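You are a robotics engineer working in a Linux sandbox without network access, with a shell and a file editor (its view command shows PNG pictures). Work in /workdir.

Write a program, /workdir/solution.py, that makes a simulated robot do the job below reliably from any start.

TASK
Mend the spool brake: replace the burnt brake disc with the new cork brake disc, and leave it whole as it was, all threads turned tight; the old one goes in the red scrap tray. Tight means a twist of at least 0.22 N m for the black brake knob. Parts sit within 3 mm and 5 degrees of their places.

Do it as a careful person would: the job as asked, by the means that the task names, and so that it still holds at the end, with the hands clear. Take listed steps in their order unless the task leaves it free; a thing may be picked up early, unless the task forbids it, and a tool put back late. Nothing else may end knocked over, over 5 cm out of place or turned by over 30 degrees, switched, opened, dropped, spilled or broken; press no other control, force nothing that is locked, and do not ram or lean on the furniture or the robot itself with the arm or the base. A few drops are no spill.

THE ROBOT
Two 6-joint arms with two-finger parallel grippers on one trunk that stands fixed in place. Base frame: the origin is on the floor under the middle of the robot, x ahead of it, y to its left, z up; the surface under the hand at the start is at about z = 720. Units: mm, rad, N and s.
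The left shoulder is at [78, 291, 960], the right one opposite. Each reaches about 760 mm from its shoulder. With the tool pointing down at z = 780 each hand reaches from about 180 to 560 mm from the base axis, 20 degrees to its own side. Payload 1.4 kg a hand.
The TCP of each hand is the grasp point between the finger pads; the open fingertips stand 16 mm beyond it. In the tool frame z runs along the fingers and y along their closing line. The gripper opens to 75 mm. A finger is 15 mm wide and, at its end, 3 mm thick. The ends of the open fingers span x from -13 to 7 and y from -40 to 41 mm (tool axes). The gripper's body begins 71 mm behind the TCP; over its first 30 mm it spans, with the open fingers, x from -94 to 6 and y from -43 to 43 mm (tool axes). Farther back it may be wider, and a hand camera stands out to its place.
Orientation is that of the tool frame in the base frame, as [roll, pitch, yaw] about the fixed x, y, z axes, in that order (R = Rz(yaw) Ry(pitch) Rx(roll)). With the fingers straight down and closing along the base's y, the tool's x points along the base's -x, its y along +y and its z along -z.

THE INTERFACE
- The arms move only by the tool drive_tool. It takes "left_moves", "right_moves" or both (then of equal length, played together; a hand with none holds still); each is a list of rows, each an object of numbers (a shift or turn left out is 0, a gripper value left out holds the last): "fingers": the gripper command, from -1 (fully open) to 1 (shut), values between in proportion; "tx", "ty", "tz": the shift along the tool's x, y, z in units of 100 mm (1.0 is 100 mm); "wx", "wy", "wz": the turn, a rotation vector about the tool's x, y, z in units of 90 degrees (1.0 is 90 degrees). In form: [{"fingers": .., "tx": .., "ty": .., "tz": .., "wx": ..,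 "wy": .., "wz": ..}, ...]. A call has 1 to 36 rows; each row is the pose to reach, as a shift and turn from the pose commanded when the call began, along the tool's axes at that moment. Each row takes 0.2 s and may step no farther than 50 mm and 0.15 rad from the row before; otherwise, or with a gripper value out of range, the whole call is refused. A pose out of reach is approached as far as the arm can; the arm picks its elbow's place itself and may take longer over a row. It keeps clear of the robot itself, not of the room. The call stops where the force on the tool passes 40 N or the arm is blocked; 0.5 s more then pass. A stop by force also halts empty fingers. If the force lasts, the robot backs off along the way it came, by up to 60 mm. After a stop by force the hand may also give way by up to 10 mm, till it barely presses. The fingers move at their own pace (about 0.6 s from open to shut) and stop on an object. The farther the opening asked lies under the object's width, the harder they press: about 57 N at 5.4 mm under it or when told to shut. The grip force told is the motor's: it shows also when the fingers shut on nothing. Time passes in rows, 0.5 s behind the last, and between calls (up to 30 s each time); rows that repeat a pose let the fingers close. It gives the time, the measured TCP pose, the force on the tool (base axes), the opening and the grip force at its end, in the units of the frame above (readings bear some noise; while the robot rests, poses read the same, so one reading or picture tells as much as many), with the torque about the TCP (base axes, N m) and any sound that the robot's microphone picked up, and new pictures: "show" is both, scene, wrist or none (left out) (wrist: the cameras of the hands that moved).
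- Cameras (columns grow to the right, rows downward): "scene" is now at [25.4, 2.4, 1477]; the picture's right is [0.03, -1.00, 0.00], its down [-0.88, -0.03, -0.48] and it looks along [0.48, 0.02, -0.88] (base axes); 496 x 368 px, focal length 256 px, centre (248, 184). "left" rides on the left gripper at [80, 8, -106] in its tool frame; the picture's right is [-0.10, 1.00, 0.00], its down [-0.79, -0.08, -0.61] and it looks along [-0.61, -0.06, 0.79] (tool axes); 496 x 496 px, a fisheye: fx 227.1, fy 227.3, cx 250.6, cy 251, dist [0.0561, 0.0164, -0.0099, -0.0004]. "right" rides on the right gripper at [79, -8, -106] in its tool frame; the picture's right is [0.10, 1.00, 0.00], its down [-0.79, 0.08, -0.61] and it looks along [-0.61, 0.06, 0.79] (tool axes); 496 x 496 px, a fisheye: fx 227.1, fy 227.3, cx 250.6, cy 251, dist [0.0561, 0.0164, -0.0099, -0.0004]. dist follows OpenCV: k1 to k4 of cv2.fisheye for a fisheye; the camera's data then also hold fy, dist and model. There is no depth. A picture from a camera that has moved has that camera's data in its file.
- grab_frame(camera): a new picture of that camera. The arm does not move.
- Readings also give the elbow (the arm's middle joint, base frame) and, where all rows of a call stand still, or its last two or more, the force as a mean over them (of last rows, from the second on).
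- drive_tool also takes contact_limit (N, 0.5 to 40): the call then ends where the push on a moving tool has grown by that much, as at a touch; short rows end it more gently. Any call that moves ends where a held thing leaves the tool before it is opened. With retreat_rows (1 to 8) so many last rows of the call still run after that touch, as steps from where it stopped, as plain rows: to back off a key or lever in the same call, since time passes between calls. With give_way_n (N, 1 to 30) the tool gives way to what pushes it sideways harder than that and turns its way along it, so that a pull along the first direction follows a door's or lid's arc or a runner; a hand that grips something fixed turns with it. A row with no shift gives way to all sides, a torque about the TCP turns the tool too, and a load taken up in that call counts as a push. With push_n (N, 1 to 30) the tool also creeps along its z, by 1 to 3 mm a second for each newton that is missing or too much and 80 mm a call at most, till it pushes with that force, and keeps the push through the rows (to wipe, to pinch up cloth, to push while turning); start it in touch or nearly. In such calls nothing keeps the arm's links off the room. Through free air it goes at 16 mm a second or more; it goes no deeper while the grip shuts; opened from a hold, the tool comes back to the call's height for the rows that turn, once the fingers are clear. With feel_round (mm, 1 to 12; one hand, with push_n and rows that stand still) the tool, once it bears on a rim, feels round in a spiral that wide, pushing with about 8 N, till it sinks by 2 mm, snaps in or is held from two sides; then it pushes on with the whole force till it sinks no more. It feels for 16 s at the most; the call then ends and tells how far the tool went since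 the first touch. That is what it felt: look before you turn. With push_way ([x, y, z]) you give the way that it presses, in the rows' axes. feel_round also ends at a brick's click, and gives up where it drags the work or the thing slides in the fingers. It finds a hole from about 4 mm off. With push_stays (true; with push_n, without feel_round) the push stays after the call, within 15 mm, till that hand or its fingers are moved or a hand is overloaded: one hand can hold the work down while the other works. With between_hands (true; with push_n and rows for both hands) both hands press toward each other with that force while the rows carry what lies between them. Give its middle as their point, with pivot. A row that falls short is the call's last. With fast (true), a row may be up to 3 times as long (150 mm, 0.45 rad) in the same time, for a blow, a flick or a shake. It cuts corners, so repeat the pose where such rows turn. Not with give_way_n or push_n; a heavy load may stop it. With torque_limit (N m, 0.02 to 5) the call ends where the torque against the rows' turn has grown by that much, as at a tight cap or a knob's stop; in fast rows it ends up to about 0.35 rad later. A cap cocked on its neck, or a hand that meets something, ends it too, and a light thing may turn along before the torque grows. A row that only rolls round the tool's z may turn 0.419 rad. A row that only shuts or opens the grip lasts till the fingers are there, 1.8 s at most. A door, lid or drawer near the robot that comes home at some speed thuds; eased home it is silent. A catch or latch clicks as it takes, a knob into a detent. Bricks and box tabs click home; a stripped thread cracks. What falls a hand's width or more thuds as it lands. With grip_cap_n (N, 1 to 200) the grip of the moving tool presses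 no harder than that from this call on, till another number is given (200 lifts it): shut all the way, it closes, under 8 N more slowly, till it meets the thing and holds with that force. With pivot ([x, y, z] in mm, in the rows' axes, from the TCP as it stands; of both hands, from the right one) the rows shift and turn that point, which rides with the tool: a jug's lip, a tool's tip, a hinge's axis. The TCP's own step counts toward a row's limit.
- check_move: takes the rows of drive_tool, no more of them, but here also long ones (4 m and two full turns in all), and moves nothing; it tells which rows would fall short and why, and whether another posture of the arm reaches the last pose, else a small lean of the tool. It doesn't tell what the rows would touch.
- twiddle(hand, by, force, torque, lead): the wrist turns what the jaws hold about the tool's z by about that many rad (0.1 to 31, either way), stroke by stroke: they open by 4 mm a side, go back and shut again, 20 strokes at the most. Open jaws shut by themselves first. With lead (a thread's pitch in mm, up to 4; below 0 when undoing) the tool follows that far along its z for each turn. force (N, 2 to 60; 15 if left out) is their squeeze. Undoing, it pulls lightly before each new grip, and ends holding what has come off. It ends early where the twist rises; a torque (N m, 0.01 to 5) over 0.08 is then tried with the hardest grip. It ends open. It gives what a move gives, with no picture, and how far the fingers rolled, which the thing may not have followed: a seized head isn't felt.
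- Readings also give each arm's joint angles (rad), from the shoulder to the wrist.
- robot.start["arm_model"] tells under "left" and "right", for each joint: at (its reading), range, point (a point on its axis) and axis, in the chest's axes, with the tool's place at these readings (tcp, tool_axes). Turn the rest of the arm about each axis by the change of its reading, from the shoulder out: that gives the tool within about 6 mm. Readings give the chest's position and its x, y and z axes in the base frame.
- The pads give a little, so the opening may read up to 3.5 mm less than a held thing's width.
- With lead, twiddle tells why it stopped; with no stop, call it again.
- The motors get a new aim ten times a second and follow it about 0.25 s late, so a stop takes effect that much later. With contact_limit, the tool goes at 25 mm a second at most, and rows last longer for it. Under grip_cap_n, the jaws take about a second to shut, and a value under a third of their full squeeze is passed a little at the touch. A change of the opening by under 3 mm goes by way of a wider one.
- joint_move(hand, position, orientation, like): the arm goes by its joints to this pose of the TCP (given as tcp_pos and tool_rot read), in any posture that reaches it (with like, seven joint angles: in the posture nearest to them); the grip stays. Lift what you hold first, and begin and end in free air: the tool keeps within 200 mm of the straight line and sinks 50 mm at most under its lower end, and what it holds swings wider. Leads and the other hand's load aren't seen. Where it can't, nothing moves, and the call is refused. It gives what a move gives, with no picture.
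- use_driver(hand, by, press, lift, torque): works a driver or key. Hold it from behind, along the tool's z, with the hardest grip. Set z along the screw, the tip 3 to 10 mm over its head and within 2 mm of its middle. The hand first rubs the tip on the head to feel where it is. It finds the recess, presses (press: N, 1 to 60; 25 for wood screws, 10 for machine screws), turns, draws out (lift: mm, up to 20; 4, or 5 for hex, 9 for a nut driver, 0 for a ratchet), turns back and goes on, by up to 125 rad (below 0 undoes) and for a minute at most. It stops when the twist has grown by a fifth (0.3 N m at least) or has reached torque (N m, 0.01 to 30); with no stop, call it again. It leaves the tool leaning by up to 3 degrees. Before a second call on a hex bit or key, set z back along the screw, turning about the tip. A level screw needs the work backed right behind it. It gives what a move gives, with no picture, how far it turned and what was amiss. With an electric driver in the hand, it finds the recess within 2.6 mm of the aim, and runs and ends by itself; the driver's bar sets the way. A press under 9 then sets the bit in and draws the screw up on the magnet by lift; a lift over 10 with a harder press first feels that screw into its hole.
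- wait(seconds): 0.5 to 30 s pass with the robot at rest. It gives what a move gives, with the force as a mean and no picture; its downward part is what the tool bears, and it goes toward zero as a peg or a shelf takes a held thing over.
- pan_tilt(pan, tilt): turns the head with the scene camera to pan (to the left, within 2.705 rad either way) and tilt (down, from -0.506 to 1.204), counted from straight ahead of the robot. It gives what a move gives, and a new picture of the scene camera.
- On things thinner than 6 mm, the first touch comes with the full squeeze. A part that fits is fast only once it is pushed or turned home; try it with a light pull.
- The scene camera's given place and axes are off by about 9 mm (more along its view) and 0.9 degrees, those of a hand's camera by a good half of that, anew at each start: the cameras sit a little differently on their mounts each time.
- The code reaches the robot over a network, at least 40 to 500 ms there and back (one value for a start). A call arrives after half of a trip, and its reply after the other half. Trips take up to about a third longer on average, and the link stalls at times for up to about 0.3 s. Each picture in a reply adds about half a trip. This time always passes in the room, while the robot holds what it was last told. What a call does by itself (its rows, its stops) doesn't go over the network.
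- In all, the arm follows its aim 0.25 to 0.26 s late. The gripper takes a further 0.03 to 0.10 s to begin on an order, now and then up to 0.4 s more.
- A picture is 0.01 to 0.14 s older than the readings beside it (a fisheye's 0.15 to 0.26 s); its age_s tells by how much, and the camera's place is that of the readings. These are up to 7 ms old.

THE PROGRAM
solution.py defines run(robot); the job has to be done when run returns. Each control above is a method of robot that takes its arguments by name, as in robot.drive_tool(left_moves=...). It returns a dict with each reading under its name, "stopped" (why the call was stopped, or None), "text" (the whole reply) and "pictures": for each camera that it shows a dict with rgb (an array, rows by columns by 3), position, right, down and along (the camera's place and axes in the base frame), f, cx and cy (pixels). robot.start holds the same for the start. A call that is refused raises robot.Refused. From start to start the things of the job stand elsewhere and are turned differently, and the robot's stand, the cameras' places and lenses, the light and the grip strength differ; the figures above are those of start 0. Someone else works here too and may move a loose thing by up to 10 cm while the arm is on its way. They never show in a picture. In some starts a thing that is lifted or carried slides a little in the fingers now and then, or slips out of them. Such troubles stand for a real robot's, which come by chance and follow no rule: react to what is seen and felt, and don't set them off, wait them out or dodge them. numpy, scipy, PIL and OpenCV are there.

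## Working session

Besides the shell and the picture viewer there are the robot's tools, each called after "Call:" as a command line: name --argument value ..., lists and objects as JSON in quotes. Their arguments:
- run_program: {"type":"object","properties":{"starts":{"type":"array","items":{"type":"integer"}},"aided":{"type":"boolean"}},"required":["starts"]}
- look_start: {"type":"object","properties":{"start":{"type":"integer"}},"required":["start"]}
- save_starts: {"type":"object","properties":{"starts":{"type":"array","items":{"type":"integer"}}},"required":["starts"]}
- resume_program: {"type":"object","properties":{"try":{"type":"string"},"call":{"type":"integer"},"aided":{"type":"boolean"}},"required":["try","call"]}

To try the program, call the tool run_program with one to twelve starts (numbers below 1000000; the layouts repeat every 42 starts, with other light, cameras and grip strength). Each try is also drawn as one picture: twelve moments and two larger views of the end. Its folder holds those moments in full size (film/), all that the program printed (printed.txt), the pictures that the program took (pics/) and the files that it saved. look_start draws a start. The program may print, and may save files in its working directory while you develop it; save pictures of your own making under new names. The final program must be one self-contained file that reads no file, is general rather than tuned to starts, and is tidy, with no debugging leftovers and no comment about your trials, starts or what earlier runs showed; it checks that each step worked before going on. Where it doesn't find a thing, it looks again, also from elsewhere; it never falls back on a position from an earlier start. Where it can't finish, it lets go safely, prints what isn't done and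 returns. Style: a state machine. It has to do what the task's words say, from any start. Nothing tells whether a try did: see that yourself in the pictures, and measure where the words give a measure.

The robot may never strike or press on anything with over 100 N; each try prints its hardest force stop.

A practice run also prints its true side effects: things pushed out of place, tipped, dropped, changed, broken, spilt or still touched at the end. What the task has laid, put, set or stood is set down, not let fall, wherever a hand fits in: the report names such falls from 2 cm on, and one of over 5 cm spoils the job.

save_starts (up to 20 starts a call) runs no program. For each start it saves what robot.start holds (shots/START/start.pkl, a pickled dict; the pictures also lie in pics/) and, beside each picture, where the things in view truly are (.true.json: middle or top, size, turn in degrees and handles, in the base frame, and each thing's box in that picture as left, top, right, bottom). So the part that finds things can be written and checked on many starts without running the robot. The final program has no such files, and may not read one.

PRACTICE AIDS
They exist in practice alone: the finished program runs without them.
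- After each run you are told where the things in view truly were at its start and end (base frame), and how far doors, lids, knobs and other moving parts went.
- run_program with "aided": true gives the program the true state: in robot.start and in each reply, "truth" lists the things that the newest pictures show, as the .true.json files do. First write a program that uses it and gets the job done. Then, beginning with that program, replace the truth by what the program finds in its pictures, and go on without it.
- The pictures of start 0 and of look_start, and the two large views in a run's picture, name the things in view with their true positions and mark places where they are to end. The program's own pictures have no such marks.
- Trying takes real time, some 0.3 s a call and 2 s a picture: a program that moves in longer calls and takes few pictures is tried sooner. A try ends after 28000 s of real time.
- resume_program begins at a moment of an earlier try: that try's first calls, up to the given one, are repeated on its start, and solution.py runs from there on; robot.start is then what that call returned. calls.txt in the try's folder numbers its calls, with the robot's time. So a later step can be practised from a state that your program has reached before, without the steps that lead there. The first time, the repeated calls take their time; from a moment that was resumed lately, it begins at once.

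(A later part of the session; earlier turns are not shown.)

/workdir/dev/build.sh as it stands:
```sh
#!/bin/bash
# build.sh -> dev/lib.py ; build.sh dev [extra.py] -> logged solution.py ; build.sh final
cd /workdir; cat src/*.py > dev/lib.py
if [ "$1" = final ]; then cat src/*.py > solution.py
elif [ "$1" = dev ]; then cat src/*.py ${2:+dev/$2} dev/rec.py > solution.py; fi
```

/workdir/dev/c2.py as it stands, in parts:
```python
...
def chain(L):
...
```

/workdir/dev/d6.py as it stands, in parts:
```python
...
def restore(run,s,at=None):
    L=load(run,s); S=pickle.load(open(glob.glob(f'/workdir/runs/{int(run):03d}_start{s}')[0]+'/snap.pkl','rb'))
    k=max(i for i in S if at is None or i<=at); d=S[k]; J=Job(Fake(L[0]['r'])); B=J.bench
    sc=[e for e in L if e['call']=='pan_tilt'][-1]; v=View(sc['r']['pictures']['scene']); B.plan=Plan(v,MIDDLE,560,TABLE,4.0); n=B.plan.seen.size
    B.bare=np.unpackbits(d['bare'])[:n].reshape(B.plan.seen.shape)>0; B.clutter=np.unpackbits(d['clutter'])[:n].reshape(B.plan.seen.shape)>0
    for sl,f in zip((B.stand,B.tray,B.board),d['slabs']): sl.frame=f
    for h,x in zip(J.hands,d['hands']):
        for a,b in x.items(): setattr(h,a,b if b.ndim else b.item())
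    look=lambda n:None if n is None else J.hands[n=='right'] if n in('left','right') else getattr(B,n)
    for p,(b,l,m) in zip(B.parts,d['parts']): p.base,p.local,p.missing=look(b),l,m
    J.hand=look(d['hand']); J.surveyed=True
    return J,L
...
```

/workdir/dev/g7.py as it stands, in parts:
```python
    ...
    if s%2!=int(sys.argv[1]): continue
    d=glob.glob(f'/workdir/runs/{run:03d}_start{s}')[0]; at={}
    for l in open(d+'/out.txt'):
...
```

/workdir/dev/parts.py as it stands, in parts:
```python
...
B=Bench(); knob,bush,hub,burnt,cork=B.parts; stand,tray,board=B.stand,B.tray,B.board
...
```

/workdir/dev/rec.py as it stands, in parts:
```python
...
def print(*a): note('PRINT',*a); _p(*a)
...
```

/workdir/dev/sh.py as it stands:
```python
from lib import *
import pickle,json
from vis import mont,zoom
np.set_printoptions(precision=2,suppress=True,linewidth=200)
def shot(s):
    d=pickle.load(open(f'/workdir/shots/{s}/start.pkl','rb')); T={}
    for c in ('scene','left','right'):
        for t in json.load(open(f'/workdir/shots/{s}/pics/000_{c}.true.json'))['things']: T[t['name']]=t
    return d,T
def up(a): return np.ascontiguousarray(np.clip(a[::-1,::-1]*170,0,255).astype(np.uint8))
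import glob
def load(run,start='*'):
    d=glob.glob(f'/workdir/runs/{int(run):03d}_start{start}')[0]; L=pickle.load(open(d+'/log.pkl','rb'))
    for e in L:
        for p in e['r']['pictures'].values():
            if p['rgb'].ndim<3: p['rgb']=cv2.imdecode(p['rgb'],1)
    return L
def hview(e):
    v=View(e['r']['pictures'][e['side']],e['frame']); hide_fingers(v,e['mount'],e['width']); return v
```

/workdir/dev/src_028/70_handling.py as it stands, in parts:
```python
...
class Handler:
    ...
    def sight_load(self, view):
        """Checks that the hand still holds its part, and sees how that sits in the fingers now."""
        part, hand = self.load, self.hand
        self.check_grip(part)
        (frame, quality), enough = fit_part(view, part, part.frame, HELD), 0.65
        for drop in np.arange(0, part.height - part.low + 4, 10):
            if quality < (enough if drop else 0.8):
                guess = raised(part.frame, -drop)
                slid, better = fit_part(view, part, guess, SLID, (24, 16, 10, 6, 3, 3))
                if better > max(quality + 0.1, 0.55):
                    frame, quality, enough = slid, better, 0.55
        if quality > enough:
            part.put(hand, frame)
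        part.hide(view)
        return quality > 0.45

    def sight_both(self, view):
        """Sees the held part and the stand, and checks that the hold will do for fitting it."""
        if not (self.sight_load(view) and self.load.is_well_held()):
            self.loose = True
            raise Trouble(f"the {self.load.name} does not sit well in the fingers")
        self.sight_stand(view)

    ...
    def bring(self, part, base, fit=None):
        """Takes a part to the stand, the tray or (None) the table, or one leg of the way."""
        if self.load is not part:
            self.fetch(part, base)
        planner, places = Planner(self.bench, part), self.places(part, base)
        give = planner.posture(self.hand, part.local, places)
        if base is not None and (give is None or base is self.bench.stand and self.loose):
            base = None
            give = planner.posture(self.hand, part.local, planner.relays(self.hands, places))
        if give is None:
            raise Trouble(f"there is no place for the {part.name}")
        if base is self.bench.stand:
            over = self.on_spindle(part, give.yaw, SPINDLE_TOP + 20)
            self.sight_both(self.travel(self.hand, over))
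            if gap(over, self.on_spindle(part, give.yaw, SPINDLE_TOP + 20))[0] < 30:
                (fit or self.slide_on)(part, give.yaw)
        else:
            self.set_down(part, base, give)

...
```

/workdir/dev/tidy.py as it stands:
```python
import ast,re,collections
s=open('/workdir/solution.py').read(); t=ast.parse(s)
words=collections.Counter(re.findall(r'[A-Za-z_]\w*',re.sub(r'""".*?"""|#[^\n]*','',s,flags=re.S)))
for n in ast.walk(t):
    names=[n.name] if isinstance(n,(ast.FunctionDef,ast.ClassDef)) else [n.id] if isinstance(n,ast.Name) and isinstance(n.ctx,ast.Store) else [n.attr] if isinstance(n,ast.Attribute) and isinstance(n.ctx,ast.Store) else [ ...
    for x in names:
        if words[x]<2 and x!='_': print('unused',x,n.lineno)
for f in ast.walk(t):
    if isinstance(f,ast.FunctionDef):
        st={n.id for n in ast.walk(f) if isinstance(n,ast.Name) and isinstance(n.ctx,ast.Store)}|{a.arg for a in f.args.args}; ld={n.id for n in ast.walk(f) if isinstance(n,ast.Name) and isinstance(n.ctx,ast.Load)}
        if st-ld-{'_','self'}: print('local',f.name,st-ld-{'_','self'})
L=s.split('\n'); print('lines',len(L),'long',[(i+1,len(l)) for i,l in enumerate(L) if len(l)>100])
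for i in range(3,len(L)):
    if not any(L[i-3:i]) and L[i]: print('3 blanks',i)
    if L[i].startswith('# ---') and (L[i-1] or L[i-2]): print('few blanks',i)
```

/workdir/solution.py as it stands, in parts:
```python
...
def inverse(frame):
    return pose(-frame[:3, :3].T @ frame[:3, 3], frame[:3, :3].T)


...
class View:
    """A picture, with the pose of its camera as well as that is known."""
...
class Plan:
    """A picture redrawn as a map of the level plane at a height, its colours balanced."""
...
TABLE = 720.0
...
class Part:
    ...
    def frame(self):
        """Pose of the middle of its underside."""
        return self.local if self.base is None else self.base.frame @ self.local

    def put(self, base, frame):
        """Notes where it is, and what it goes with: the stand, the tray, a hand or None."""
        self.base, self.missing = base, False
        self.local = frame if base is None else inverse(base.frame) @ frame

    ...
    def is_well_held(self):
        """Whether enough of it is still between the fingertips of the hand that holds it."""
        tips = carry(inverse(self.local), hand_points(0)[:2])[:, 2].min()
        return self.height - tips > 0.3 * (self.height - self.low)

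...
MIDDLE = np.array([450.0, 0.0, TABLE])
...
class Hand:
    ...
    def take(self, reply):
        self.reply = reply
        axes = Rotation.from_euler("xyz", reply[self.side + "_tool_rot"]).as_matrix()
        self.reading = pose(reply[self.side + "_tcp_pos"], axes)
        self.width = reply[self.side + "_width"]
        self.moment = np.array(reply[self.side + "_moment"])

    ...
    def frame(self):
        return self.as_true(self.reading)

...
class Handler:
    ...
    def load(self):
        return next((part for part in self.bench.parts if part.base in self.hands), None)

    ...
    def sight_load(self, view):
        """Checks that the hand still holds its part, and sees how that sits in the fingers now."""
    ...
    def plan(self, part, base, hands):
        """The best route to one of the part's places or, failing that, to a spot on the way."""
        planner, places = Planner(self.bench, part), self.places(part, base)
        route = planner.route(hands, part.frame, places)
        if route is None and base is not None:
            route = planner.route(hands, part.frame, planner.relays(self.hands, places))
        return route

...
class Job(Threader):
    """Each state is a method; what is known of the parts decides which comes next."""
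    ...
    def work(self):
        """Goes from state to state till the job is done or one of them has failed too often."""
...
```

```bash
cd /workdir && cat > dev/mkresume.py <<'E'
# writes dev/x_resume.py: picks the job up at a logged call, with the part in the hand
from d6 import *
from c2 import chain
import base64,zlib
run,s,call,name=int(sys.argv[1]),int(sys.argv[2]),int(sys.argv[3]),sys.argv[4]
L=load(run,s); S=pickle.load(open(glob.glob(f'/workdir/runs/{run:03d}_start{s}')[0]+'/snap.pkl','rb')); d=S[max(i for i in S if i<=call)]
J,_=restore(run,s,call); e=L[call]
st={k:v for k,v in L[0]['r'].items() if k not in('truth','text')}
st['pictures']={k:dict(p,rgb=np.zeros((1,1,3),np.uint8),shape=p['rgb'].shape) for k,p in st['pictures'].items()}
cmd={c['side']:c['c1'] for c in chain(L) if c['i']<=call}
data=dict(st=st,d=d,cmd=cmd,side=e['side'],local=inverse(e['frame']@inverse(e['mount']))@e['parts'][getattr(J.bench,name).name],name=name)
open('x_resume.py','w').write('''

import base64,zlib,pickle,types
D=pickle.loads(zlib.decompress(base64.b64decode(%r)))
def run(robot):
    st,d=D['st'],D['d']
    for p in st['pictures'].values(): p['rgb']=np.full(p['shape'],128,np.uint8)
    J=Job(types.SimpleNamespace(start=st)); B=J.bench; J.robot=robot
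    B.plan=Plan(View(st['pictures']['scene']),MIDDLE,560,TABLE,4.0); n=B.plan.seen.size
    B.bare,B.clutter=(np.unpackbits(d[k])[:n].reshape(B.plan.seen.shape)>0 for k in('bare','clutter'))
    for sl,f in zip((B.stand,B.tray,B.board),d['slabs']): sl.frame=f
    for h,x in zip(J.hands,d['hands']):
        for a,b in x.items(): setattr(h,a,b if b.ndim else b.item())
        h.robot=robot; h.take(robot.start); h.command=D['cmd'][h.side]; h.open_views=[]
    look=lambda n:None if n is None else J.hands[n=='right'] if n in('left','right') else getattr(B,n)
    for p,(b,l,m) in zip(B.parts,d['parts']): p.base,p.local,p.missing=look(b),l,m
    J.hand=look(D['side']); J.surveyed=True
    getattr(B,D['name']).put(J.hand,J.hand.frame@D['local'])
    J.sight_load(J.hand.look())
    J.work()
'''%base64.b64encode(zlib.compress(pickle.dumps(data))).decode())
E
cd dev && python3 mkresume.py 25 134 133 hub && cd .. && dev/build.sh dev x_resume.py && wc -c solution.py && sed -n 130,136p runs/025_start134/calls.txt | cut -c1-120
```

```text
96240 solution.py
130 426.0 s drive_tool
131 428.2 s drive_tool
132 429.5 s drive_tool
133 431.5 s drive_tool
134 434.7 s drive_tool
135 436.5 s drive_tool
136 437.9 s drive_tool
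```

Call:
resume_program --try "025_start134" --call 133 --aided true

```text
start 134: the program ran to its end; ended at 842 s after 142 calls; force stops 0; side effects: none; picture: runs/028_start134/film.png
truly, at the start (base frame, mm): orange spindle stand middle [522.0, 24.0, 761.0], turned -72.0 degrees; new cork brake disc middle [400.0, 268.0, 745.0], turned -92.0 degrees; grey spool hub middle [522.0, 24.0, 762.0], turned -72.0 degrees; red spring bush middle [522.0, 24.0, 786.0], turned -72.0 degrees; black brake knob middle [522.0, 24.0, 804.0], turned -72.0 degrees; brake scrap top [398.0, -220.0, 724.0], turned -108.0 degrees; red scrap tray middle [398.0, -220.0, 735.0], turned -108.0 degrees; peg board middle [424.0, 224.0, 735.0], turned -92.0 degrees; blue work t-shirt middle [483.0, -442.0, 768.0]; grey laundry tray middle [460.0, -450.0, 750.0], turned 180.0 degrees
truly, at the end (base frame, mm): orange spindle stand middle [522.0, 24.0, 761.0], turned -73.0 degrees; grey spool hub middle [522.0, 24.0, 762.0], turned -74.0 degrees; red spring bush middle [522.0, 24.0, 786.0], turned -73.0 degrees; black brake knob middle [522.0, 24.0, 804.0], turned -14.0 degrees; burnt brake disc middle [398.0, -223.0, 727.0], turned -96.0 degrees; brake scrap top [399.0, -220.0, 724.0], turned -108.0 degrees; blue work t-shirt middle [483.0, -442.0, 768.0]; grey laundry tray middle [460.0, -450.0, 750.0], turned 180.0 degrees; folded blue t-shirt middle [476.0, 518.0, 749.0], turned -89.0 degrees; folded blue t-shirt middle [482.0, 522.0, 729.0], turned -91.0 degrees; red scrap tray middle [399.0, -220.0, 735.0], turned -108.0 degrees; peg board middle [424.0, 224.0, 735.0], turned -92.0 degrees
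```

```bash
cd /workdir && head -42 runs/028_start134/out.txt | cut -c1-140; grep TROUBLE runs/028_start134/out.txt; cd dev && python3 mkresume.py 25 127 161 knob && python3 - <<'E'
# at call 161 the logged hold is the one from before the slide
print('ok')
E
cd .. && dev/build.sh dev x_resume.py
```

```text
  1  429    load hub q0.80 w 47.4 [20.4  0.4 44.7] 21.1 at [-149.5  -42.8   13.7] TRUE [-144, -40, 6] t0 y-90
  1  429 STATE fit_hub
  2  432    load hub q0.85 w 47.4 [19.2 -0.1 45.8] 23.8 at [ -0.4  -5.2 101.2] TRUE [3, -7, 95] t3 y-76
  2  432 TROUBLE the hub does not sit well in the fingers
  4  436 STATE fit_hub
  5  446    load hub q0.97 w 47.4 [19.2 -0.1 45.8] 23.7 at [-139.1  -42.9   48.6] TRUE [-134, -39, 42] t0 y-89
  9  453   let go hub TRUE [-125, -46, 0] t0 y-89
  9  453    part hub q1.00 [-129.4  -49.     6.6] slant 0.6 TRUE [-125, -46, 0] t0 y-89
  9  453 STATE fit_hub
 10  455    part hub q0.99 [-130.5  -50.2    6.3] slant 0.5 TRUE [-125, -46, 0] t0 y-89
 10  455  route hub left lean 25.0 cost 5 veer 0 to [520.6  30.6] off [-6.8 10.9  6.1] [ 1.5 -0.2 -0. ] mount True
 11  458    part hub q0.97 [-130.4  -50.2    6.5] slant 0.4 TRUE [-125, -46, 0] t0 y-89
 11  458   home miss [0.6 0.4 1.5] F [0.4 1.4 1. ] lag [-0.2  2.5 -6.4]
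 12  460    part hub q0.97 [-129.8  -49.9    6.7] slant 0.5 TRUE [-125, -46, 0] t0 y-89
 12  460   home miss [1.3 0.2 0.4] F [-0.3  0.2  0.3] lag [ 0.5  2.3 -6.2]
 14  463    load hub q0.94 w 47.7 [ 8.2 -0.1 30.3] 24.4 at [-135.2  -45.9   29.2] TRUE [-130, -42, 22] t1 y-89
 15  466    load hub q0.84 w 47.7 [ 8.1 -0.  30.4] 24.3 at [ -5.   -0.3 102.9] TRUE [-2, 0, 96] t1 y-76
 16  467    load hub q0.79 w 47.7 [ 8.2 -0.1 30.3] 24.5 at [-0.  -0.3 91.1] TRUE [0, -2, 89] t1 y-75
 16  467   home miss [0.2 0.5 0. ] F [-2.7  2.9 -2.2] lag [ 4.7  0.4 -2.1]
 21  478   lower hub [ 0.7  0.3 24.9] F [ 2.  -0.8 -1.3] TRUE [0, 0, 24] t1 y-76
 24  483   let go hub TRUE [0, 0, 24] t0 y-76
 24  483   seated hub True q0.93 TRUE [0, 0, 24] t0 y-76
 24  483 STATE fit_bush
 26  494    part bush q1.00 [  35.  -119.6   -1.3] slant 1.2 TRUE [33, -116, 0] t0 y-85
 26  494  route bush right lean 30.0 cost 7 veer 0 to [520.6  30.6] off [-1.3 -4.5 -4.6] [-2.6  1.4 -0.1] mount True
 27  497    part bush q1.00 [  34.8 -118.2   -1.2] slant 1.0 TRUE [33, -116, 0] t0 y-85
 27  497   home miss [1.8 2.5 2.7] F [ 0.  -0.2  0.2] lag [-0.7 -0.3 -1.7]
 28  498    part bush q1.00 [  34.7 -117.4   -1.1] slant 0.8 TRUE [33, -116, 0] t0 y-85
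 28  498   home miss [0.5 1.3 0.6] F [-0.3  0.8  0.3] lag [ 0.   0.2 -1.2]
 30  502    load bush q1.00 w 30.3 [ 4.5  0.3 21.7] 29.4 at [  31.6 -118.6   24.4] TRUE [30, -117, 25] t1 y-85
 31  505    load bush q1.00 w 30.3 [ 4.6  0.3 21.5] 29.6 at [ -1.3   2.2 100.4] TRUE [0, 3, 100] t0 y-72
 32  506    load bush q1.00 w 30.3 [ 4.6  0.3 21.6] 29.4 at [ 0.3  0.3 92.8] TRUE [0, 0, 91] t0 y-72
 32  506   home miss [ 0.4 -0.6 -1.6] F [-0.4 -0.7  0.7] lag [ 1.  -2.6 -1.2]
 35  516   lower bush [-0.9  0.6 61.4] F [-2.9 -0.7  1.4] TRUE [0, 0, 60] t1 y-72
 38  520   let go bush TRUE [0, 0, 60] t0 y-72
 38  520   seated bush True q0.93 TRUE [0, 0, 60] t0 y-72
 38  520 STATE fit_knob
 40  533    part knob q0.96 [-141.5   56.3   -0.2] slant 0.5 TRUE [-141, 58, 0] t0 y-130
 40  533  route knob left lean 25.0 cost 9 veer -11 to [520.6  30.6] off [-2.  12.   1.2] [1.4 0.3 0.5] mount True
 41  535    part knob q0.92 [-140.3   56.8   -0.3] slant 0.9 TRUE [-141, 58, 0] t0 y-130
 41  535   home miss [2.7 1.3 1.8] F [-0.6  0.  -0.2] lag [ 0.1  2.  -5.1]
 42  537    part knob q0.94 [-140.2   56.8    0.2] slant 0.3 TRUE [-141, 58, 0] t0 y-130
  2  432 TROUBLE the hub does not sit well in the fingers
 53  567 TROUBLE the knob does not line up with the spindle
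ok
```

Call:
resume_program --try "025_start127" --call 161 --aided true

```text
start 127: the program ran to its end; ended at 807 s after 81 calls; force stops 0; side effects: none; picture: runs/029_start127/film.png
truly, at the start (base frame, mm): orange spindle stand middle [416.0, -15.0, 761.0], turned -98.0 degrees; new cork brake disc middle [432.0, 216.0, 745.0], turned -91.0 degrees; grey spool hub middle [416.0, -15.0, 762.0], turned -98.0 degrees; red spring bush middle [416.0, -15.0, 786.0], turned -98.0 degrees; black brake knob middle [416.0, -15.0, 804.0], turned -98.0 degrees; brake scrap top [421.0, -221.0, 724.0], turned -97.0 degrees; red scrap tray middle [421.0, -221.0, 735.0], turned -97.0 degrees; peg board middle [456.0, 172.0, 735.0], turned -91.0 degrees; blue work t-shirt middle [482.0, -442.0, 768.0]; grey laundry tray middle [460.0, -450.0, 750.0], turned 180.0 degrees
truly, at the end (base frame, mm): orange spindle stand middle [416.0, -15.0, 761.0], turned -98.0 degrees; grey spool hub middle [416.0, -15.0, 762.0], turned -97.0 degrees; red spring bush middle [416.0, -15.0, 786.0], turned -98.0 degrees; black brake knob middle [416.0, -15.0, 804.0], turned -82.0 degrees; burnt brake disc middle [418.0, -224.0, 727.0], turned -124.0 degrees; brake scrap top [422.0, -226.0, 724.0], turned -97.0 degrees; blue work t-shirt middle [482.0, -442.0, 768.0]; folded blue t-shirt middle [477.0, 518.0, 749.0], turned -89.0 degrees; grey laundry tray middle [460.0, -450.0, 750.0], turned 180.0 degrees; folded blue t-shirt middle [482.0, 522.0, 729.0], turned -91.0 degrees; red scrap tray middle [422.0, -226.0, 735.0], turned -97.0 degrees
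```

```bash
cd /workdir && head -20 runs/029_start127/out.txt | cut -c1-130; grep -h "TROUBLE\|wrench" runs/029_start127/out.txt runs/028_start134/out.txt; python3 - <<'E'
p='src/70_handling.py'; s=open(p).read()
s=s.replace('''        if quality > enough:
            part.put(hand, frame)
''','''        if quality > enough:
            part.put(hand, frame)
            self.loose |= not part.is_well_held()
''')
s=s.replace('''        if not (self.sight_load(view) and self.load.is_well_held()):
''','''        if not self.sight_load(view) or self.loose:
''')
s=s.replace('''        """Takes a part to the stand, the tray or (None) the table, or one leg of the way."""
''','''        """Takes a part to the stand, the tray or (None) the table, or one leg of the way.

        One that sits loose goes by way of the table, where it is taken anew."""
''')
open(p,'w').write(s)
E
dev/build.sh final && python3 dev/tidy.py && sed -n '/    def sight_load/,/    def grips/p;/    def bring/,/    def let_go/p' solution.py && python3 -c "import solution" && rm -rf __pycache__ && cp solution.py dev/solution_030.py && rm -rf dev/src_028 dev/solution_028.py && cp -r src dev/src_030
```

```text
  1  529    load knob q0.74 w 41.8 [ 3.9  0.4 35.2] 6.4 at [-0.2  0.9 94.6] TRUE [0, 1, 94] t1 y-163
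  1  529 STATE fit_knob
  2  532    load knob q0.72 w 41.8 [ 4.5  0.6 34.6] 7.0 at [ -0.3  -1.3 103.2] TRUE [0, -1, 103] t1 y-163
  3  536    load knob q0.62 w 41.8 [ 4.5  0.6 34.6] 7.0 at [ 1.  -0.7 90.9] TRUE [2, -2, 89] t2 y-118
  4  541    load knob q0.79 w 41.8 [ 4.8  0.5 34.2] 7.1 at [-1.8  2.9 99.5] TRUE [-5, 7, 98] t1 y-161
  5  545    load knob q0.74 w 41.8 [ 3.9  0.3 35.3] 6.4 at [ 2.3 -0.5 93.8] TRUE [2, 2, 93] t2 y152
  7  550    load knob q0.60 w 41.8 [ 3.9  0.3 35.3] 6.4 at [-0.6  2.5 90.5] TRUE [0, -2, 90] t1 y-117
  8  554    load knob q0.67 w 41.8 [ 6.5  0.3 32.3] 8.8 at [ 0.9 -2.9 88.3] TRUE [1, -1, 85] t0 y-118
  9  557    load knob q0.67 w 41.8 [ 5.8  0.5 33.5] 9.1 at [-0.2 -0.1 82.9] TRUE [0, 0, 81] t0 y-118
 10  560    load knob q0.68 w 41.8 [ 5.7  0.4 33.8] 9.1 at [ 0.2 -0.7 82.8] TRUE [0, 0, 81] t0 y-118
 10  560   home miss [-0.1  0.5  2.5] F [4.  3.1 2.3] lag [-2.2  1.3 -0.4]
 13  567   lifts False F [-6.2 -4.4 -4.3]
 15  576   lifts False F [ 2.6  3.4 -2.9]
 19  581   let go knob TRUE [0, 0, 80] t0 y62
 19  581 STATE tighten_knob
 21  594   seated knob True q0.84 TRUE [0, 0, 80] t0 y62
 21  594  route knob left lean 13.0 cost 1 veer 0 to [424.6 -13.4] off [6.2 4.6 1.9] [-1.2  0.8  2.6] mount True
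 22  597   home miss [-1.5  1.5 -2.2] F [ 1.1 -0.4  0.2] lag [-0.5 -0.6 -3.7]
 23  599   home miss [ 0.5 -0.4  0.8] F [0.9 0.2 0.1] lag [-0.  -0.6 -3.3]
 70  786    stopped: stopped in row 6 (left hand): the torque grew by the amount asked; the commanded pose is now the measured one
 77  796   wrench True [ 10. -16.  60.]
  2  432 TROUBLE the hub does not sit well in the fingers
 53  567 TROUBLE the knob does not line up with the spindle
138  831   wrench True [14.  2. 50.]
lines 1803 long []
    def sight_load(self, view):
        """Checks that the hand still holds its part, and sees how that sits in the fingers now."""
        part, hand = self.load, self.hand
        self.check_grip(part)
        (frame, quality), enough = fit_part(view, part, part.frame, HELD), 0.65
        for drop in np.arange(0, part.height - part.low + 4, 10):
            if quality < (enough if drop else 0.8):
                guess = raised(part.frame, -drop)
                slid, better = fit_part(view, part, guess, SLID, (24, 16, 10, 6, 3, 3))
                if better > max(quality + 0.1, 0.55):
                    frame, quality, enough = slid, better, 0.55
        if quality > enough:
            part.put(hand, frame)
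            self.loose |= not part.is_well_held()
        part.hide(view)
        return quality > 0.45

    def sight_both(self, view):
        """Sees the held part and the stand, and checks that the hold will do for fitting it."""
        if not self.sight_load(view) or self.loose:
            self.loose = True
            raise Trouble(f"the {self.load.name} does not sit well in the fingers")
        self.sight_stand(view)

    def grips(self, part):
    def bring(self, part, base, fit=None):
        """Takes a part to the stand, the tray or (None) the table, or one leg of the way.

        One that sits loose goes by way of the table, where it is taken anew."""
        if self.load is not part:
            self.fetch(part, base)
        planner, places = Planner(self.bench, part), self.places(part, base)
        give = planner.posture(self.hand, part.local, places)
        if base is not None and (give is None or base is self.bench.stand and self.loose):
            base = None
            give = planner.posture(self.hand, part.local, planner.relays(self.hands, places))
        if give is None:
            raise Trouble(f"there is no place for the {part.name}")
        if base is self.bench.stand:
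            over = self.on_spindle(part, give.yaw, SPINDLE_TOP + 20)
            self.sight_both(self.travel(self.hand, over))
            if gap(over, self.on_spindle(part, give.yaw, SPINDLE_TOP + 20))[0] < 30:
                (fit or self.slide_on)(part, give.yaw)
        else:
            self.set_down(part, base, give)

    def let_go(self, part, base, frame):
```

Call:
run_program --starts '[2046,2047,2048,2049,2050,2051,2052,2053,2054,2055,2056,2057]'

```text
start 2046: the program ran to its end; ended at 799 s after 230 calls; force stops 0; side effects: none; picture: runs/030_start2046/film.png
truly, at the start (base frame, mm): orange spindle stand middle [414.0, -92.0, 761.0], turned -45.0 degrees; new cork brake disc middle [360.0, 188.0, 745.0], turned -88.0 degrees; grey spool hub middle [414.0, -92.0, 762.0], turned -45.0 degrees; red spring bush middle [414.0, -92.0, 786.0], turned -45.0 degrees; black brake knob middle [414.0, -92.0, 804.0], turned -45.0 degrees; brake scrap top [377.0, -301.0, 724.0], turned -110.0 degrees; red scrap tray middle [377.0, -301.0, 735.0], turned -110.0 degrees; peg board middle [387.0, 146.0, 735.0], turned -88.0 degrees; blue work t-shirt middle [382.0, -542.0, 768.0]; grey laundry tray middle [360.0, -550.0, 750.0], turned 180.0 degrees; spool brake leaflet middle [689.0, -100.0, 853.0], turned -95.0 degrees
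truly, at the end (base frame, mm): orange spindle stand middle [413.0, -93.0, 761.0], turned -45.0 degrees; new cork brake disc middle [413.0, -93.0, 741.0], turned -116.0 degrees; grey spool hub middle [413.0, -92.0, 762.0], turned -44.0 degrees; red spring bush middle [413.0, -93.0, 786.0], turned -43.0 degrees; black brake knob middle [413.0, -93.0, 804.0], turned 16.0 degrees; burnt brake disc middle [377.0, -295.0, 727.0], turned -76.0 degrees; brake scrap top [378.0, -291.0, 724.0], turned -110.0 degrees; blue work t-shirt middle [382.0, -542.0, 768.0]; grey laundry tray middle [360.0, -550.0, 750.0], turned 180.0 degrees; folded blue t-shirt middle [377.0, 418.0, 749.0], turned -89.0 degrees; folded blue t-shirt middle [382.0, 422.0, 729.0], turned -91.0 degrees; red scrap tray middle [378.0, -291.0, 735.0], turned -110.0 degrees

start 2047: the program ran to its end; ended at 733 s after 231 calls; force stops 0; side effects: none; picture: runs/030_start2047/film.png
truly, at the start (base frame, mm): orange spindle stand middle [380.0, -114.0, 761.0], turned -134.0 degrees; new cork brake disc middle [309.0, 153.0, 745.0], turned -95.0 degrees; grey spool hub middle [380.0, -114.0, 762.0], turned -134.0 degrees; red spring bush middle [380.0, -114.0, 786.0], turned -134.0 degrees; black brake knob middle [380.0, -114.0, 804.0], turned -134.0 degrees; brake scrap top [363.0, -328.0, 724.0], turned -102.0 degrees; peg board middle [330.0, 108.0, 735.0], turned -95.0 degrees; red scrap tray middle [363.0, -328.0, 735.0], turned -102.0 degrees; blue work t-shirt middle [382.0, -542.0, 768.0]; grey laundry tray middle [360.0, -550.0, 750.0], turned 180.0 degrees; spool brake leaflet middle [664.0, -44.0, 853.0], turned -104.0 degrees; folded blue t-shirt middle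 [377.0, 418.0, 749.0], turned -89.0 degrees
truly, at the end (base frame, mm): orange spindle stand middle [380.0, -114.0, 761.0], turned -134.0 degrees; new cork brake disc middle [380.0, -114.0, 741.0], turned -127.0 degrees; grey spool hub middle [379.0, -114.0, 762.0], turned -135.0 degrees; black brake knob middle [380.0, -114.0, 804.0], turned -85.0 degrees; burnt brake disc middle [365.0, -323.0, 727.0], turned -172.0 degrees; brake scrap top [364.0, -319.0, 724.0], turned -102.0 degrees; blue work t-shirt middle [382.0, -542.0, 768.0]; grey laundry tray middle [360.0, -550.0, 750.0], turned 180.0 degrees; folded blue t-shirt middle [377.0, 418.0, 749.0], turned -89.0 degrees; folded blue t-shirt middle [382.0, 422.0, 729.0], turned -91.0 degrees; red scrap tray middle [364.0, -319.0, 735.0], turned -102.0 degrees

start 2048: the program ran to its end; ended at 769 s after 237 calls; force stops 0; side effects: none; picture: runs/030_start2048/film.png
truly, at the start (base frame, mm): orange spindle stand middle [378.0, -45.0, 761.0], turned -113.0 degrees; new cork brake disc middle [261.0, 216.0, 745.0], turned -95.0 degrees; grey spool hub middle [378.0, -45.0, 762.0], turned -113.0 degrees; red spring bush middle [378.0, -45.0, 786.0], turned -113.0 degrees; black brake knob middle [378.0, -45.0, 804.0], turned -113.0 degrees; brake scrap top [327.0, -254.0, 724.0], turned -71.0 degrees; red scrap tray middle [327.0, -254.0, 735.0], turned -71.0 degrees; peg board middle [282.0, 171.0, 735.0], turned -95.0 degrees; blue work t-shirt middle [332.0, -492.0, 768.0]; grey laundry tray middle [310.0, -500.0, 750.0], turned 180.0 degrees; spool brake leaflet middle [618.0, 26.0, 853.0], turned -85.0 degrees
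truly, at the end (base frame, mm): orange spindle stand middle [378.0, -45.0, 761.0], turned -113.0 degrees; grey spool hub middle [378.0, -45.0, 762.0], turned -113.0 degrees; red spring bush middle [378.0, -45.0, 786.0], turned -128.0 degrees; black brake knob middle [378.0, -45.0, 804.0], turned -40.0 degrees; burnt brake disc middle [329.0, -253.0, 727.0], turned -143.0 degrees; brake scrap top [326.0, -251.0, 724.0], turned -71.0 degrees; blue work t-shirt middle [332.0, -492.0, 768.0]; folded blue t-shirt middle [327.0, 468.0, 749.0], turned -89.0 degrees; grey laundry tray middle [310.0, -500.0, 750.0], turned 180.0 degrees; folded blue t-shirt middle [332.0, 472.0, 729.0], turned -91.0 degrees; red scrap tray middle [326.0, -251.0, 735.0], turned -71.0 degrees; peg board middle [282.0, 171.0, 735.0], turned -95.0 degrees; red towel middle [599.0, -532.0, 735.0]

start 2049: the program ran to its end; ended at 694 s after 234 calls; force stops 0; side effects: none; picture: runs/030_start2049/film.png
truly, at the start (base frame, mm): orange spindle stand middle [403.0, 167.0, 761.0], turned 2.0 degrees; new cork brake disc middle [198.0, 384.0, 745.0], turned -45.0 degrees; grey spool hub middle [403.0, 167.0, 762.0], turned 2.0 degrees; red spring bush middle [403.0, 167.0, 786.0], turned 2.0 degrees; black brake knob middle [403.0, 167.0, 804.0], turned 2.0 degrees; brake scrap top [560.0, 27.0, 724.0], turned -43.0 degrees; peg board middle [246.0, 372.0, 735.0], turned -45.0 degrees; red scrap tray middle [560.0, 27.0, 735.0], turned -43.0 degrees; spool brake leaflet middle [583.0, 418.0, 853.0], turned -46.0 degrees; folded blue t-shirt middle [42.0, 562.0, 749.0], turned -44.0 degrees
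truly, at the end (base frame, mm): orange spindle stand middle [403.0, 167.0, 761.0], turned 2.0 degrees; grey spool hub middle [403.0, 167.0, 762.0], turned 6.0 degrees; red spring bush middle [403.0, 167.0, 786.0], turned 0.0 degrees; black brake knob middle [403.0, 167.0, 804.0], turned 71.0 degrees; burnt brake disc middle [554.0, 33.0, 727.0], turned -6.0 degrees; brake scrap top [560.0, 28.0, 724.0], turned -43.0 degrees; peg board middle [246.0, 372.0, 735.0], turned -45.0 degrees; folded blue t-shirt middle [42.0, 562.0, 749.0], turned -44.0 degrees; folded blue t-shirt middle [42.0, 569.0, 729.0], turned -46.0 degrees; yellow tray middle [308.0, 732.0, 735.0], turned -135.0 degrees; spool brake leaflet middle [583.0, 418.0, 853.0], turned -46.0 degrees

start 2050: the program ran to its end; ended at 789 s after 247 calls; force stops 0; side effects: none; picture: runs/030_start2050/film.png
truly, at the start (base frame, mm): orange spindle stand middle [451.0, 65.0, 761.0], turned -58.0 degrees; new cork brake disc middle [456.0, 340.0, 745.0], turned -92.0 degrees; grey spool hub middle [451.0, 65.0, 762.0], turned -58.0 degrees; red spring bush middle [451.0, 65.0, 786.0], turned -58.0 degrees; black brake knob middle [451.0, 65.0, 804.0], turned -58.0 degrees; brake scrap top [409.0, -147.0, 724.0], turned -107.0 degrees; red scrap tray middle [409.0, -147.0, 735.0], turned -107.0 degrees; peg board middle [480.0, 296.0, 735.0], turned -92.0 degrees; blue work t-shirt middle [483.0, -392.0, 768.0]; grey laundry tray middle [460.0, -400.0, 750.0], turned 180.0 degrees; folded blue t-shirt middle [476.0, 568.0, 749.0], turned -89.0 degrees
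truly, at the end (base frame, mm): orange spindle stand middle [451.0, 64.0, 761.0], turned -58.0 degrees; grey spool hub middle [451.0, 64.0, 762.0], turned -58.0 degrees; red spring bush middle [452.0, 64.0, 786.0], turned -59.0 degrees; black brake knob middle [451.0, 64.0, 804.0], turned -4.0 degrees; burnt brake disc middle [422.0, -144.0, 727.0], turned -78.0 degrees; brake scrap top [414.0, -153.0, 724.0], turned -107.0 degrees; folded blue t-shirt middle [476.0, 568.0, 749.0], turned -89.0 degrees; blue work t-shirt middle [483.0, -392.0, 768.0]; grey laundry tray middle [460.0, -400.0, 750.0], turned 180.0 degrees; folded blue t-shirt middle [482.0, 572.0, 729.0], turned -91.0 degrees; peg board middle [479.0, 296.0, 735.0], turned -92.0 degrees

start 2051: the program ran to its end; ended at 779 s after 232 calls; force stops 0; side effects: none; picture: runs/030_start2051/film.png
truly, at the start (base frame, mm): orange spindle stand middle [408.0, 31.0, 761.0], turned -75.0 degrees; new cork brake disc middle [351.0, 270.0, 745.0], turned -89.0 degrees; grey spool hub middle [408.0, 31.0, 762.0], turned -75.0 degrees; black brake knob middle [408.0, 31.0, 804.0], turned -75.0 degrees; brake scrap top [295.0, -154.0, 724.0], turned -77.0 degrees; peg board middle [377.0, 227.0, 735.0], turned -89.0 degrees; red scrap tray middle [295.0, -154.0, 735.0], turned -77.0 degrees; folded blue t-shirt middle [377.0, 518.0, 749.0], turned -89.0 degrees; folded blue t-shirt middle [382.0, 522.0, 729.0], turned -91.0 degrees; blue work t-shirt middle [382.0, -442.0, 768.0]; spool brake leaflet middle [666.0, -68.0, 853.0], turned -78.0 degrees
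truly, at the end (base frame, mm): orange spindle stand middle [408.0, 31.0, 761.0], turned -75.0 degrees; grey spool hub middle [408.0, 32.0, 762.0], turned -75.0 degrees; red spring bush middle [408.0, 32.0, 786.0], turned -78.0 degrees; black brake knob middle [408.0, 31.0, 804.0], turned -29.0 degrees; burnt brake disc middle [293.0, -143.0, 727.0], turned -102.0 degrees; brake scrap top [295.0, -154.0, 724.0], turned -77.0 degrees; blue work t-shirt middle [382.0, -442.0, 768.0]; folded blue t-shirt middle [377.0, 518.0, 749.0], turned -89.0 degrees; grey laundry tray middle [360.0, -450.0, 750.0], turned 180.0 degrees; folded blue t-shirt middle [382.0, 522.0, 729.0], turned -91.0 degrees; peg board middle [377.0, 227.0, 735.0], turned -89.0 degrees; red scrap tray middle [295.0, -154.0, 735.0], turned -77.0 degrees

start 2052: the program ran to its end; ended at 766 s after 234 calls; force stops 0; side effects: none; picture: runs/030_start2052/film.png
truly, at the start (base frame, mm): orange spindle stand middle [359.0, -52.0, 761.0], turned -136.0 degrees; new cork brake disc middle [363.0, 222.0, 745.0], turned -96.0 degrees; grey spool hub middle [359.0, -52.0, 762.0], turned -136.0 degrees; red spring bush middle [359.0, -52.0, 786.0], turned -136.0 degrees; black brake knob middle [359.0, -52.0, 804.0], turned -136.0 degrees; brake scrap top [335.0, -263.0, 724.0], turned -97.0 degrees; red scrap tray middle [335.0, -263.0, 735.0], turned -97.0 degrees; peg board middle [384.0, 177.0, 735.0], turned -96.0 degrees; blue work t-shirt middle [382.0, -492.0, 768.0]; grey laundry tray middle [360.0, -500.0, 750.0], turned 180.0 degrees; spool brake leaflet middle [666.0, 52.0, 853.0], turned -89.0 degrees
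truly, at the end (base frame, mm): orange spindle stand middle [358.0, -52.0, 761.0], turned -136.0 degrees; grey spool hub middle [358.0, -52.0, 762.0], turned -135.0 degrees; red spring bush middle [358.0, -52.0, 786.0], turned -136.0 degrees; black brake knob middle [358.0, -52.0, 804.0], turned -73.0 degrees; burnt brake disc middle [337.0, -272.0, 727.0], turned -170.0 degrees; brake scrap top [337.0, -271.0, 724.0], turned -97.0 degrees; blue work t-shirt middle [382.0, -492.0, 768.0]; folded blue t-shirt middle [377.0, 468.0, 749.0], turned -89.0 degrees; grey laundry tray middle [360.0, -500.0, 750.0], turned 180.0 degrees; folded blue t-shirt middle [382.0, 472.0, 729.0], turned -91.0 degrees; red scrap tray middle [337.0, -271.0, 735.0], turned -97.0 degrees; peg board middle [384.0, 177.0, 735.0], turned -96.0 degrees

start 2053: the program ran to its end; ended at 727 s after 228 calls; force stops 0; side effects: none; picture: runs/030_start2053/film.png
truly, at the start (base frame, mm): orange spindle stand middle [454.0, -112.0, 761.0], turned -69.0 degrees; new cork brake disc middle [450.0, 152.0, 745.0], turned -85.0 degrees; grey spool hub middle [454.0, -112.0, 762.0], turned -69.0 degrees; black brake knob middle [454.0, -112.0, 804.0], turned -69.0 degrees; brake scrap top [474.0, -303.0, 724.0], turned -86.0 degrees; red scrap tray middle [474.0, -303.0, 735.0], turned -86.0 degrees; peg board middle [479.0, 112.0, 735.0], turned -85.0 degrees; blue work t-shirt middle [482.0, -542.0, 768.0]; grey laundry tray middle [460.0, -550.0, 750.0], turned 180.0 degrees
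truly, at the end (base frame, mm): orange spindle stand middle [454.0, -112.0, 761.0], turned -69.0 degrees; new cork brake disc middle [454.0, -112.0, 741.0], turned -113.0 degrees; grey spool hub middle [454.0, -112.0, 762.0], turned -70.0 degrees; red spring bush middle [454.0, -112.0, 786.0], turned -70.0 degrees; black brake knob middle [454.0, -112.0, 804.0], turned -20.0 degrees; burnt brake disc middle [476.0, -308.0, 727.0], turned -98.0 degrees; brake scrap top [474.0, -311.0, 724.0], turned -86.0 degrees; blue work t-shirt middle [482.0, -542.0, 768.0]; grey laundry tray middle [460.0, -550.0, 750.0], turned 180.0 degrees; folded blue t-shirt middle [477.0, 418.0, 749.0], turned -89.0 degrees; folded blue t-shirt middle [482.0, 422.0, 729.0], turned -91.0 degrees; red scrap tray middle [474.0, -311.0, 735.0], turned -86.0 degrees

start 2054: the program ran to its end; ended at 754 s after 241 calls; force stops 0; side effects: none; picture: runs/030_start2054/film.png
truly, at the start (base frame, mm): orange spindle stand middle [321.0, -49.0, 761.0], turned -97.0 degrees; new cork brake disc middle [297.0, 181.0, 745.0], turned -90.0 degrees; grey spool hub middle [321.0, -49.0, 762.0], turned -97.0 degrees; red spring bush middle [321.0, -49.0, 786.0], turned -97.0 degrees; black brake knob middle [321.0, -49.0, 804.0], turned -97.0 degrees; brake scrap top [312.0, -271.0, 724.0], turned -97.0 degrees; peg board middle [322.0, 138.0, 735.0], turned -90.0 degrees; red scrap tray middle [312.0, -271.0, 735.0], turned -97.0 degrees; blue work t-shirt middle [382.0, -492.0, 768.0]; spool brake leaflet middle [629.0, -17.0, 853.0], turned -106.0 degrees; grey laundry tray middle [360.0, -500.0, 750.0], turned 180.0 degrees; folded blue t-shirt middle [377.0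, 468.0, 749.0], turned -89.0 degrees; folded blue t-shirt middle [382.0, 472.0, 729.0], turned -91.0 degrees
truly, at the end (base frame, mm): orange spindle stand middle [320.0, -50.0, 761.0], turned -97.0 degrees; grey spool hub middle [320.0, -50.0, 762.0], turned -91.0 degrees; red spring bush middle [321.0, -50.0, 786.0], turned -96.0 degrees; black brake knob middle [320.0, -50.0, 804.0], turned -30.0 degrees; burnt brake disc middle [311.0, -272.0, 727.0], turned -134.0 degrees; brake scrap top [312.0, -270.0, 724.0], turned -97.0 degrees; blue work t-shirt middle [382.0, -492.0, 768.0]; folded blue t-shirt middle [377.0, 468.0, 749.0], turned -89.0 degrees; grey laundry tray middle [360.0, -500.0, 750.0], turned 180.0 degrees; folded blue t-shirt middle [382.0, 472.0, 729.0], turned -91.0 degrees; red scrap tray middle [312.0, -270.0, 735.0], turned -97.0 degrees; peg board middle [322.0, 138.0, 735.0], turned -90.0 degrees

start 2055: the program ran to its end; ended at 798 s after 250 calls; force stops 0; side effects: none; picture: runs/030_start2055/film.png
truly, at the start (base frame, mm): orange spindle stand middle [469.0, -102.0, 761.0], turned -73.0 degrees; new cork brake disc middle [460.0, 161.0, 745.0], turned -93.0 degrees; grey spool hub middle [469.0, -102.0, 762.0], turned -73.0 degrees; black brake knob middle [469.0, -102.0, 804.0], turned -73.0 degrees; brake scrap top [401.0, -286.0, 724.0], turned -91.0 degrees; red scrap tray middle [401.0, -286.0, 735.0], turned -91.0 degrees; peg board middle [483.0, 117.0, 735.0], turned -93.0 degrees; blue work t-shirt middle [482.0, -542.0, 768.0]; grey laundry tray middle [460.0, -550.0, 750.0], turned 180.0 degrees
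truly, at the end (base frame, mm): orange spindle stand middle [469.0, -102.0, 761.0], turned -73.0 degrees; new cork brake disc middle [469.0, -102.0, 741.0], turned -121.0 degrees; grey spool hub middle [469.0, -102.0, 762.0], turned -74.0 degrees; black brake knob middle [469.0, -102.0, 804.0], turned -22.0 degrees; burnt brake disc middle [399.0, -291.0, 727.0], turned -99.0 degrees; brake scrap top [401.0, -292.0, 724.0], turned -90.0 degrees; blue work t-shirt middle [482.0, -542.0, 768.0]; grey laundry tray middle [460.0, -550.0, 750.0], turned 180.0 degrees; folded blue t-shirt middle [477.0, 418.0, 749.0], turned -89.0 degrees; folded blue t-shirt middle [482.0, 422.0, 729.0], turned -91.0 degrees; red scrap tray middle [401.0, -292.0, 735.0], turned -90.0 degrees

start 2056: the program ran to its end; ended at 700 s after 224 calls; force stops 0; side effects: none; picture: runs/030_start2056/film.png
truly, at the start (base frame, mm): orange spindle stand middle [455.0, -94.0, 761.0], turned -111.0 degrees; new cork brake disc middle [413.0, 172.0, 745.0], turned -87.0 degrees; grey spool hub middle [455.0, -94.0, 762.0], turned -111.0 degrees; black brake knob middle [455.0, -94.0, 804.0], turned -111.0 degrees; brake scrap top [469.0, -299.0, 724.0], turned -109.0 degrees; peg board middle [440.0, 130.0, 735.0], turned -87.0 degrees; red scrap tray middle [469.0, -299.0, 735.0], turned -109.0 degrees; blue work t-shirt middle [432.0, -542.0, 768.0]; grey laundry tray middle [410.0, -550.0, 750.0], turned 180.0 degrees
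truly, at the end (base frame, mm): orange spindle stand middle [455.0, -94.0, 761.0], turned -111.0 degrees; new cork brake disc middle [455.0, -94.0, 741.0], turned -113.0 degrees; grey spool hub middle [455.0, -94.0, 762.0], turned -111.0 degrees; red spring bush middle [455.0, -94.0, 786.0], turned -111.0 degrees; black brake knob middle [455.0, -94.0, 804.0], turned -51.0 degrees; burnt brake disc middle [473.0, -304.0, 727.0], turned -140.0 degrees; brake scrap top [469.0, -302.0, 724.0], turned -109.0 degrees; blue work t-shirt middle [432.0, -542.0, 768.0]; grey laundry tray middle [410.0, -550.0, 750.0], turned 180.0 degrees; folded blue t-shirt middle [427.0, 418.0, 749.0], turned -89.0 degrees; folded blue t-shirt middle [432.0, 422.0, 729.0], turned -91.0 degrees; red scrap tray middle [469.0, -302.0, 735.0], turned -109.0 degrees

start 2057: the program ran to its end; ended at 703 s after 228 calls; force stops 0; side effects: none; picture: runs/030_start2057/film.png
truly, at the start (base frame, mm): orange spindle stand middle [364.0, -94.0, 761.0], turned -49.0 degrees; new cork brake disc middle [281.0, 172.0, 745.0], turned -99.0 degrees; grey spool hub middle [364.0, -94.0, 762.0], turned -49.0 degrees; red spring bush middle [364.0, -94.0, 786.0], turned -49.0 degrees; black brake knob middle [364.0, -94.0, 804.0], turned -49.0 degrees; brake scrap top [406.0, -337.0, 724.0], turned -100.0 degrees; peg board middle [299.0, 126.0, 735.0], turned -99.0 degrees; red scrap tray middle [406.0, -337.0, 735.0], turned -100.0 degrees; spool brake leaflet middle [589.0, -19.0, 853.0], turned -87.0 degrees; blue work t-shirt middle [332.0, -542.0, 768.0]; grey laundry tray middle [310.0, -550.0, 750.0], turned 180.0 degrees; folded blue t-shirt middle [327.0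, 418.0, 749.0], turned -89.0 degrees
truly, at the end (base frame, mm): orange spindle stand middle [363.0, -96.0, 761.0], turned -50.0 degrees; new cork brake disc middle [363.0, -96.0, 741.0], turned -129.0 degrees; grey spool hub middle [363.0, -96.0, 762.0], turned -48.0 degrees; red spring bush middle [363.0, -96.0, 786.0], turned -48.0 degrees; black brake knob middle [363.0, -96.0, 804.0], turned 9.0 degrees; burnt brake disc middle [408.0, -343.0, 727.0], turned -107.0 degrees; brake scrap top [404.0, -345.0, 724.0], turned -100.0 degrees; blue work t-shirt middle [332.0, -542.0, 768.0]; folded blue t-shirt middle [327.0, 418.0, 749.0], turned -89.0 degrees; grey laundry tray middle [310.0, -550.0, 750.0], turned 180.0 degrees; folded blue t-shirt middle [332.0, 422.0, 729.0], turned -91.0 degrees; red scrap tray middle [404.0, -345.0, 735.0], turned -100.0 degrees; red towel middle [598.0, -582.0, 735.0]
```

View /workdir/runs/030_start2055/film.png

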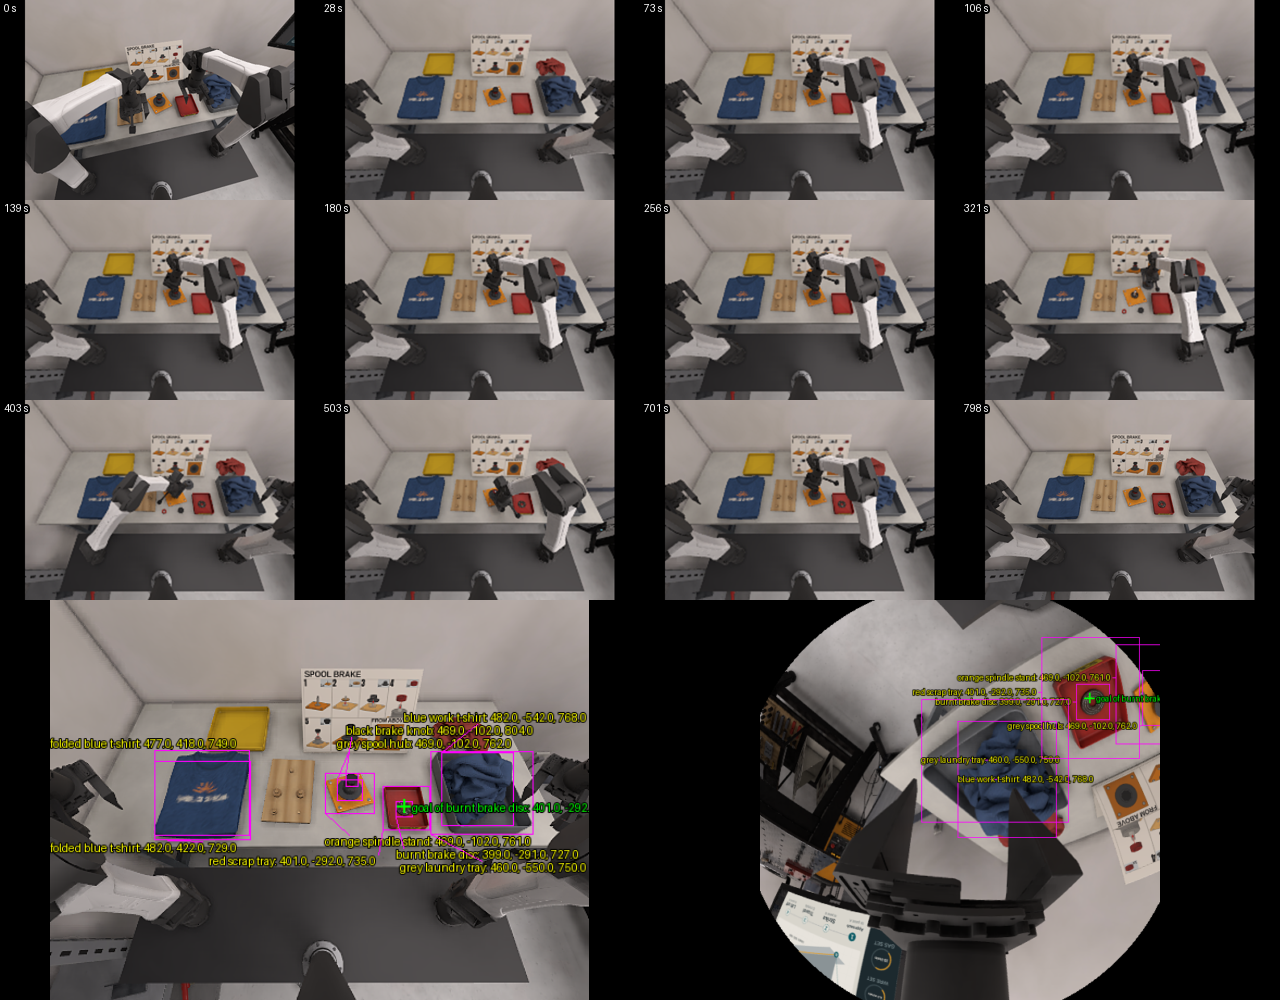

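```bash
cd /workdir && cat runs/030*/printed.txt | head; ls runs/030_start2047/pics | tail -3; python3 - <<'E'
import glob,cv2,numpy as np
ims=[]
for d in sorted(glob.glob('runs/030_*')):
    f=sorted(glob.glob(d+'/pics/*.png'))[-1]; im=cv2.imread(f)[40:320,108:388].copy()
    cv2.putText(im,d[-4:],(4,20),0,.7,(0,255,0),2); ims.append(im)
cv2.imwrite('dev/m.png',np.vstack([np.hstack(ims[i:i+4]) for i in (0,4,8)]))
E
```

```text
217_right.png
275_right.json
275_right.png
```

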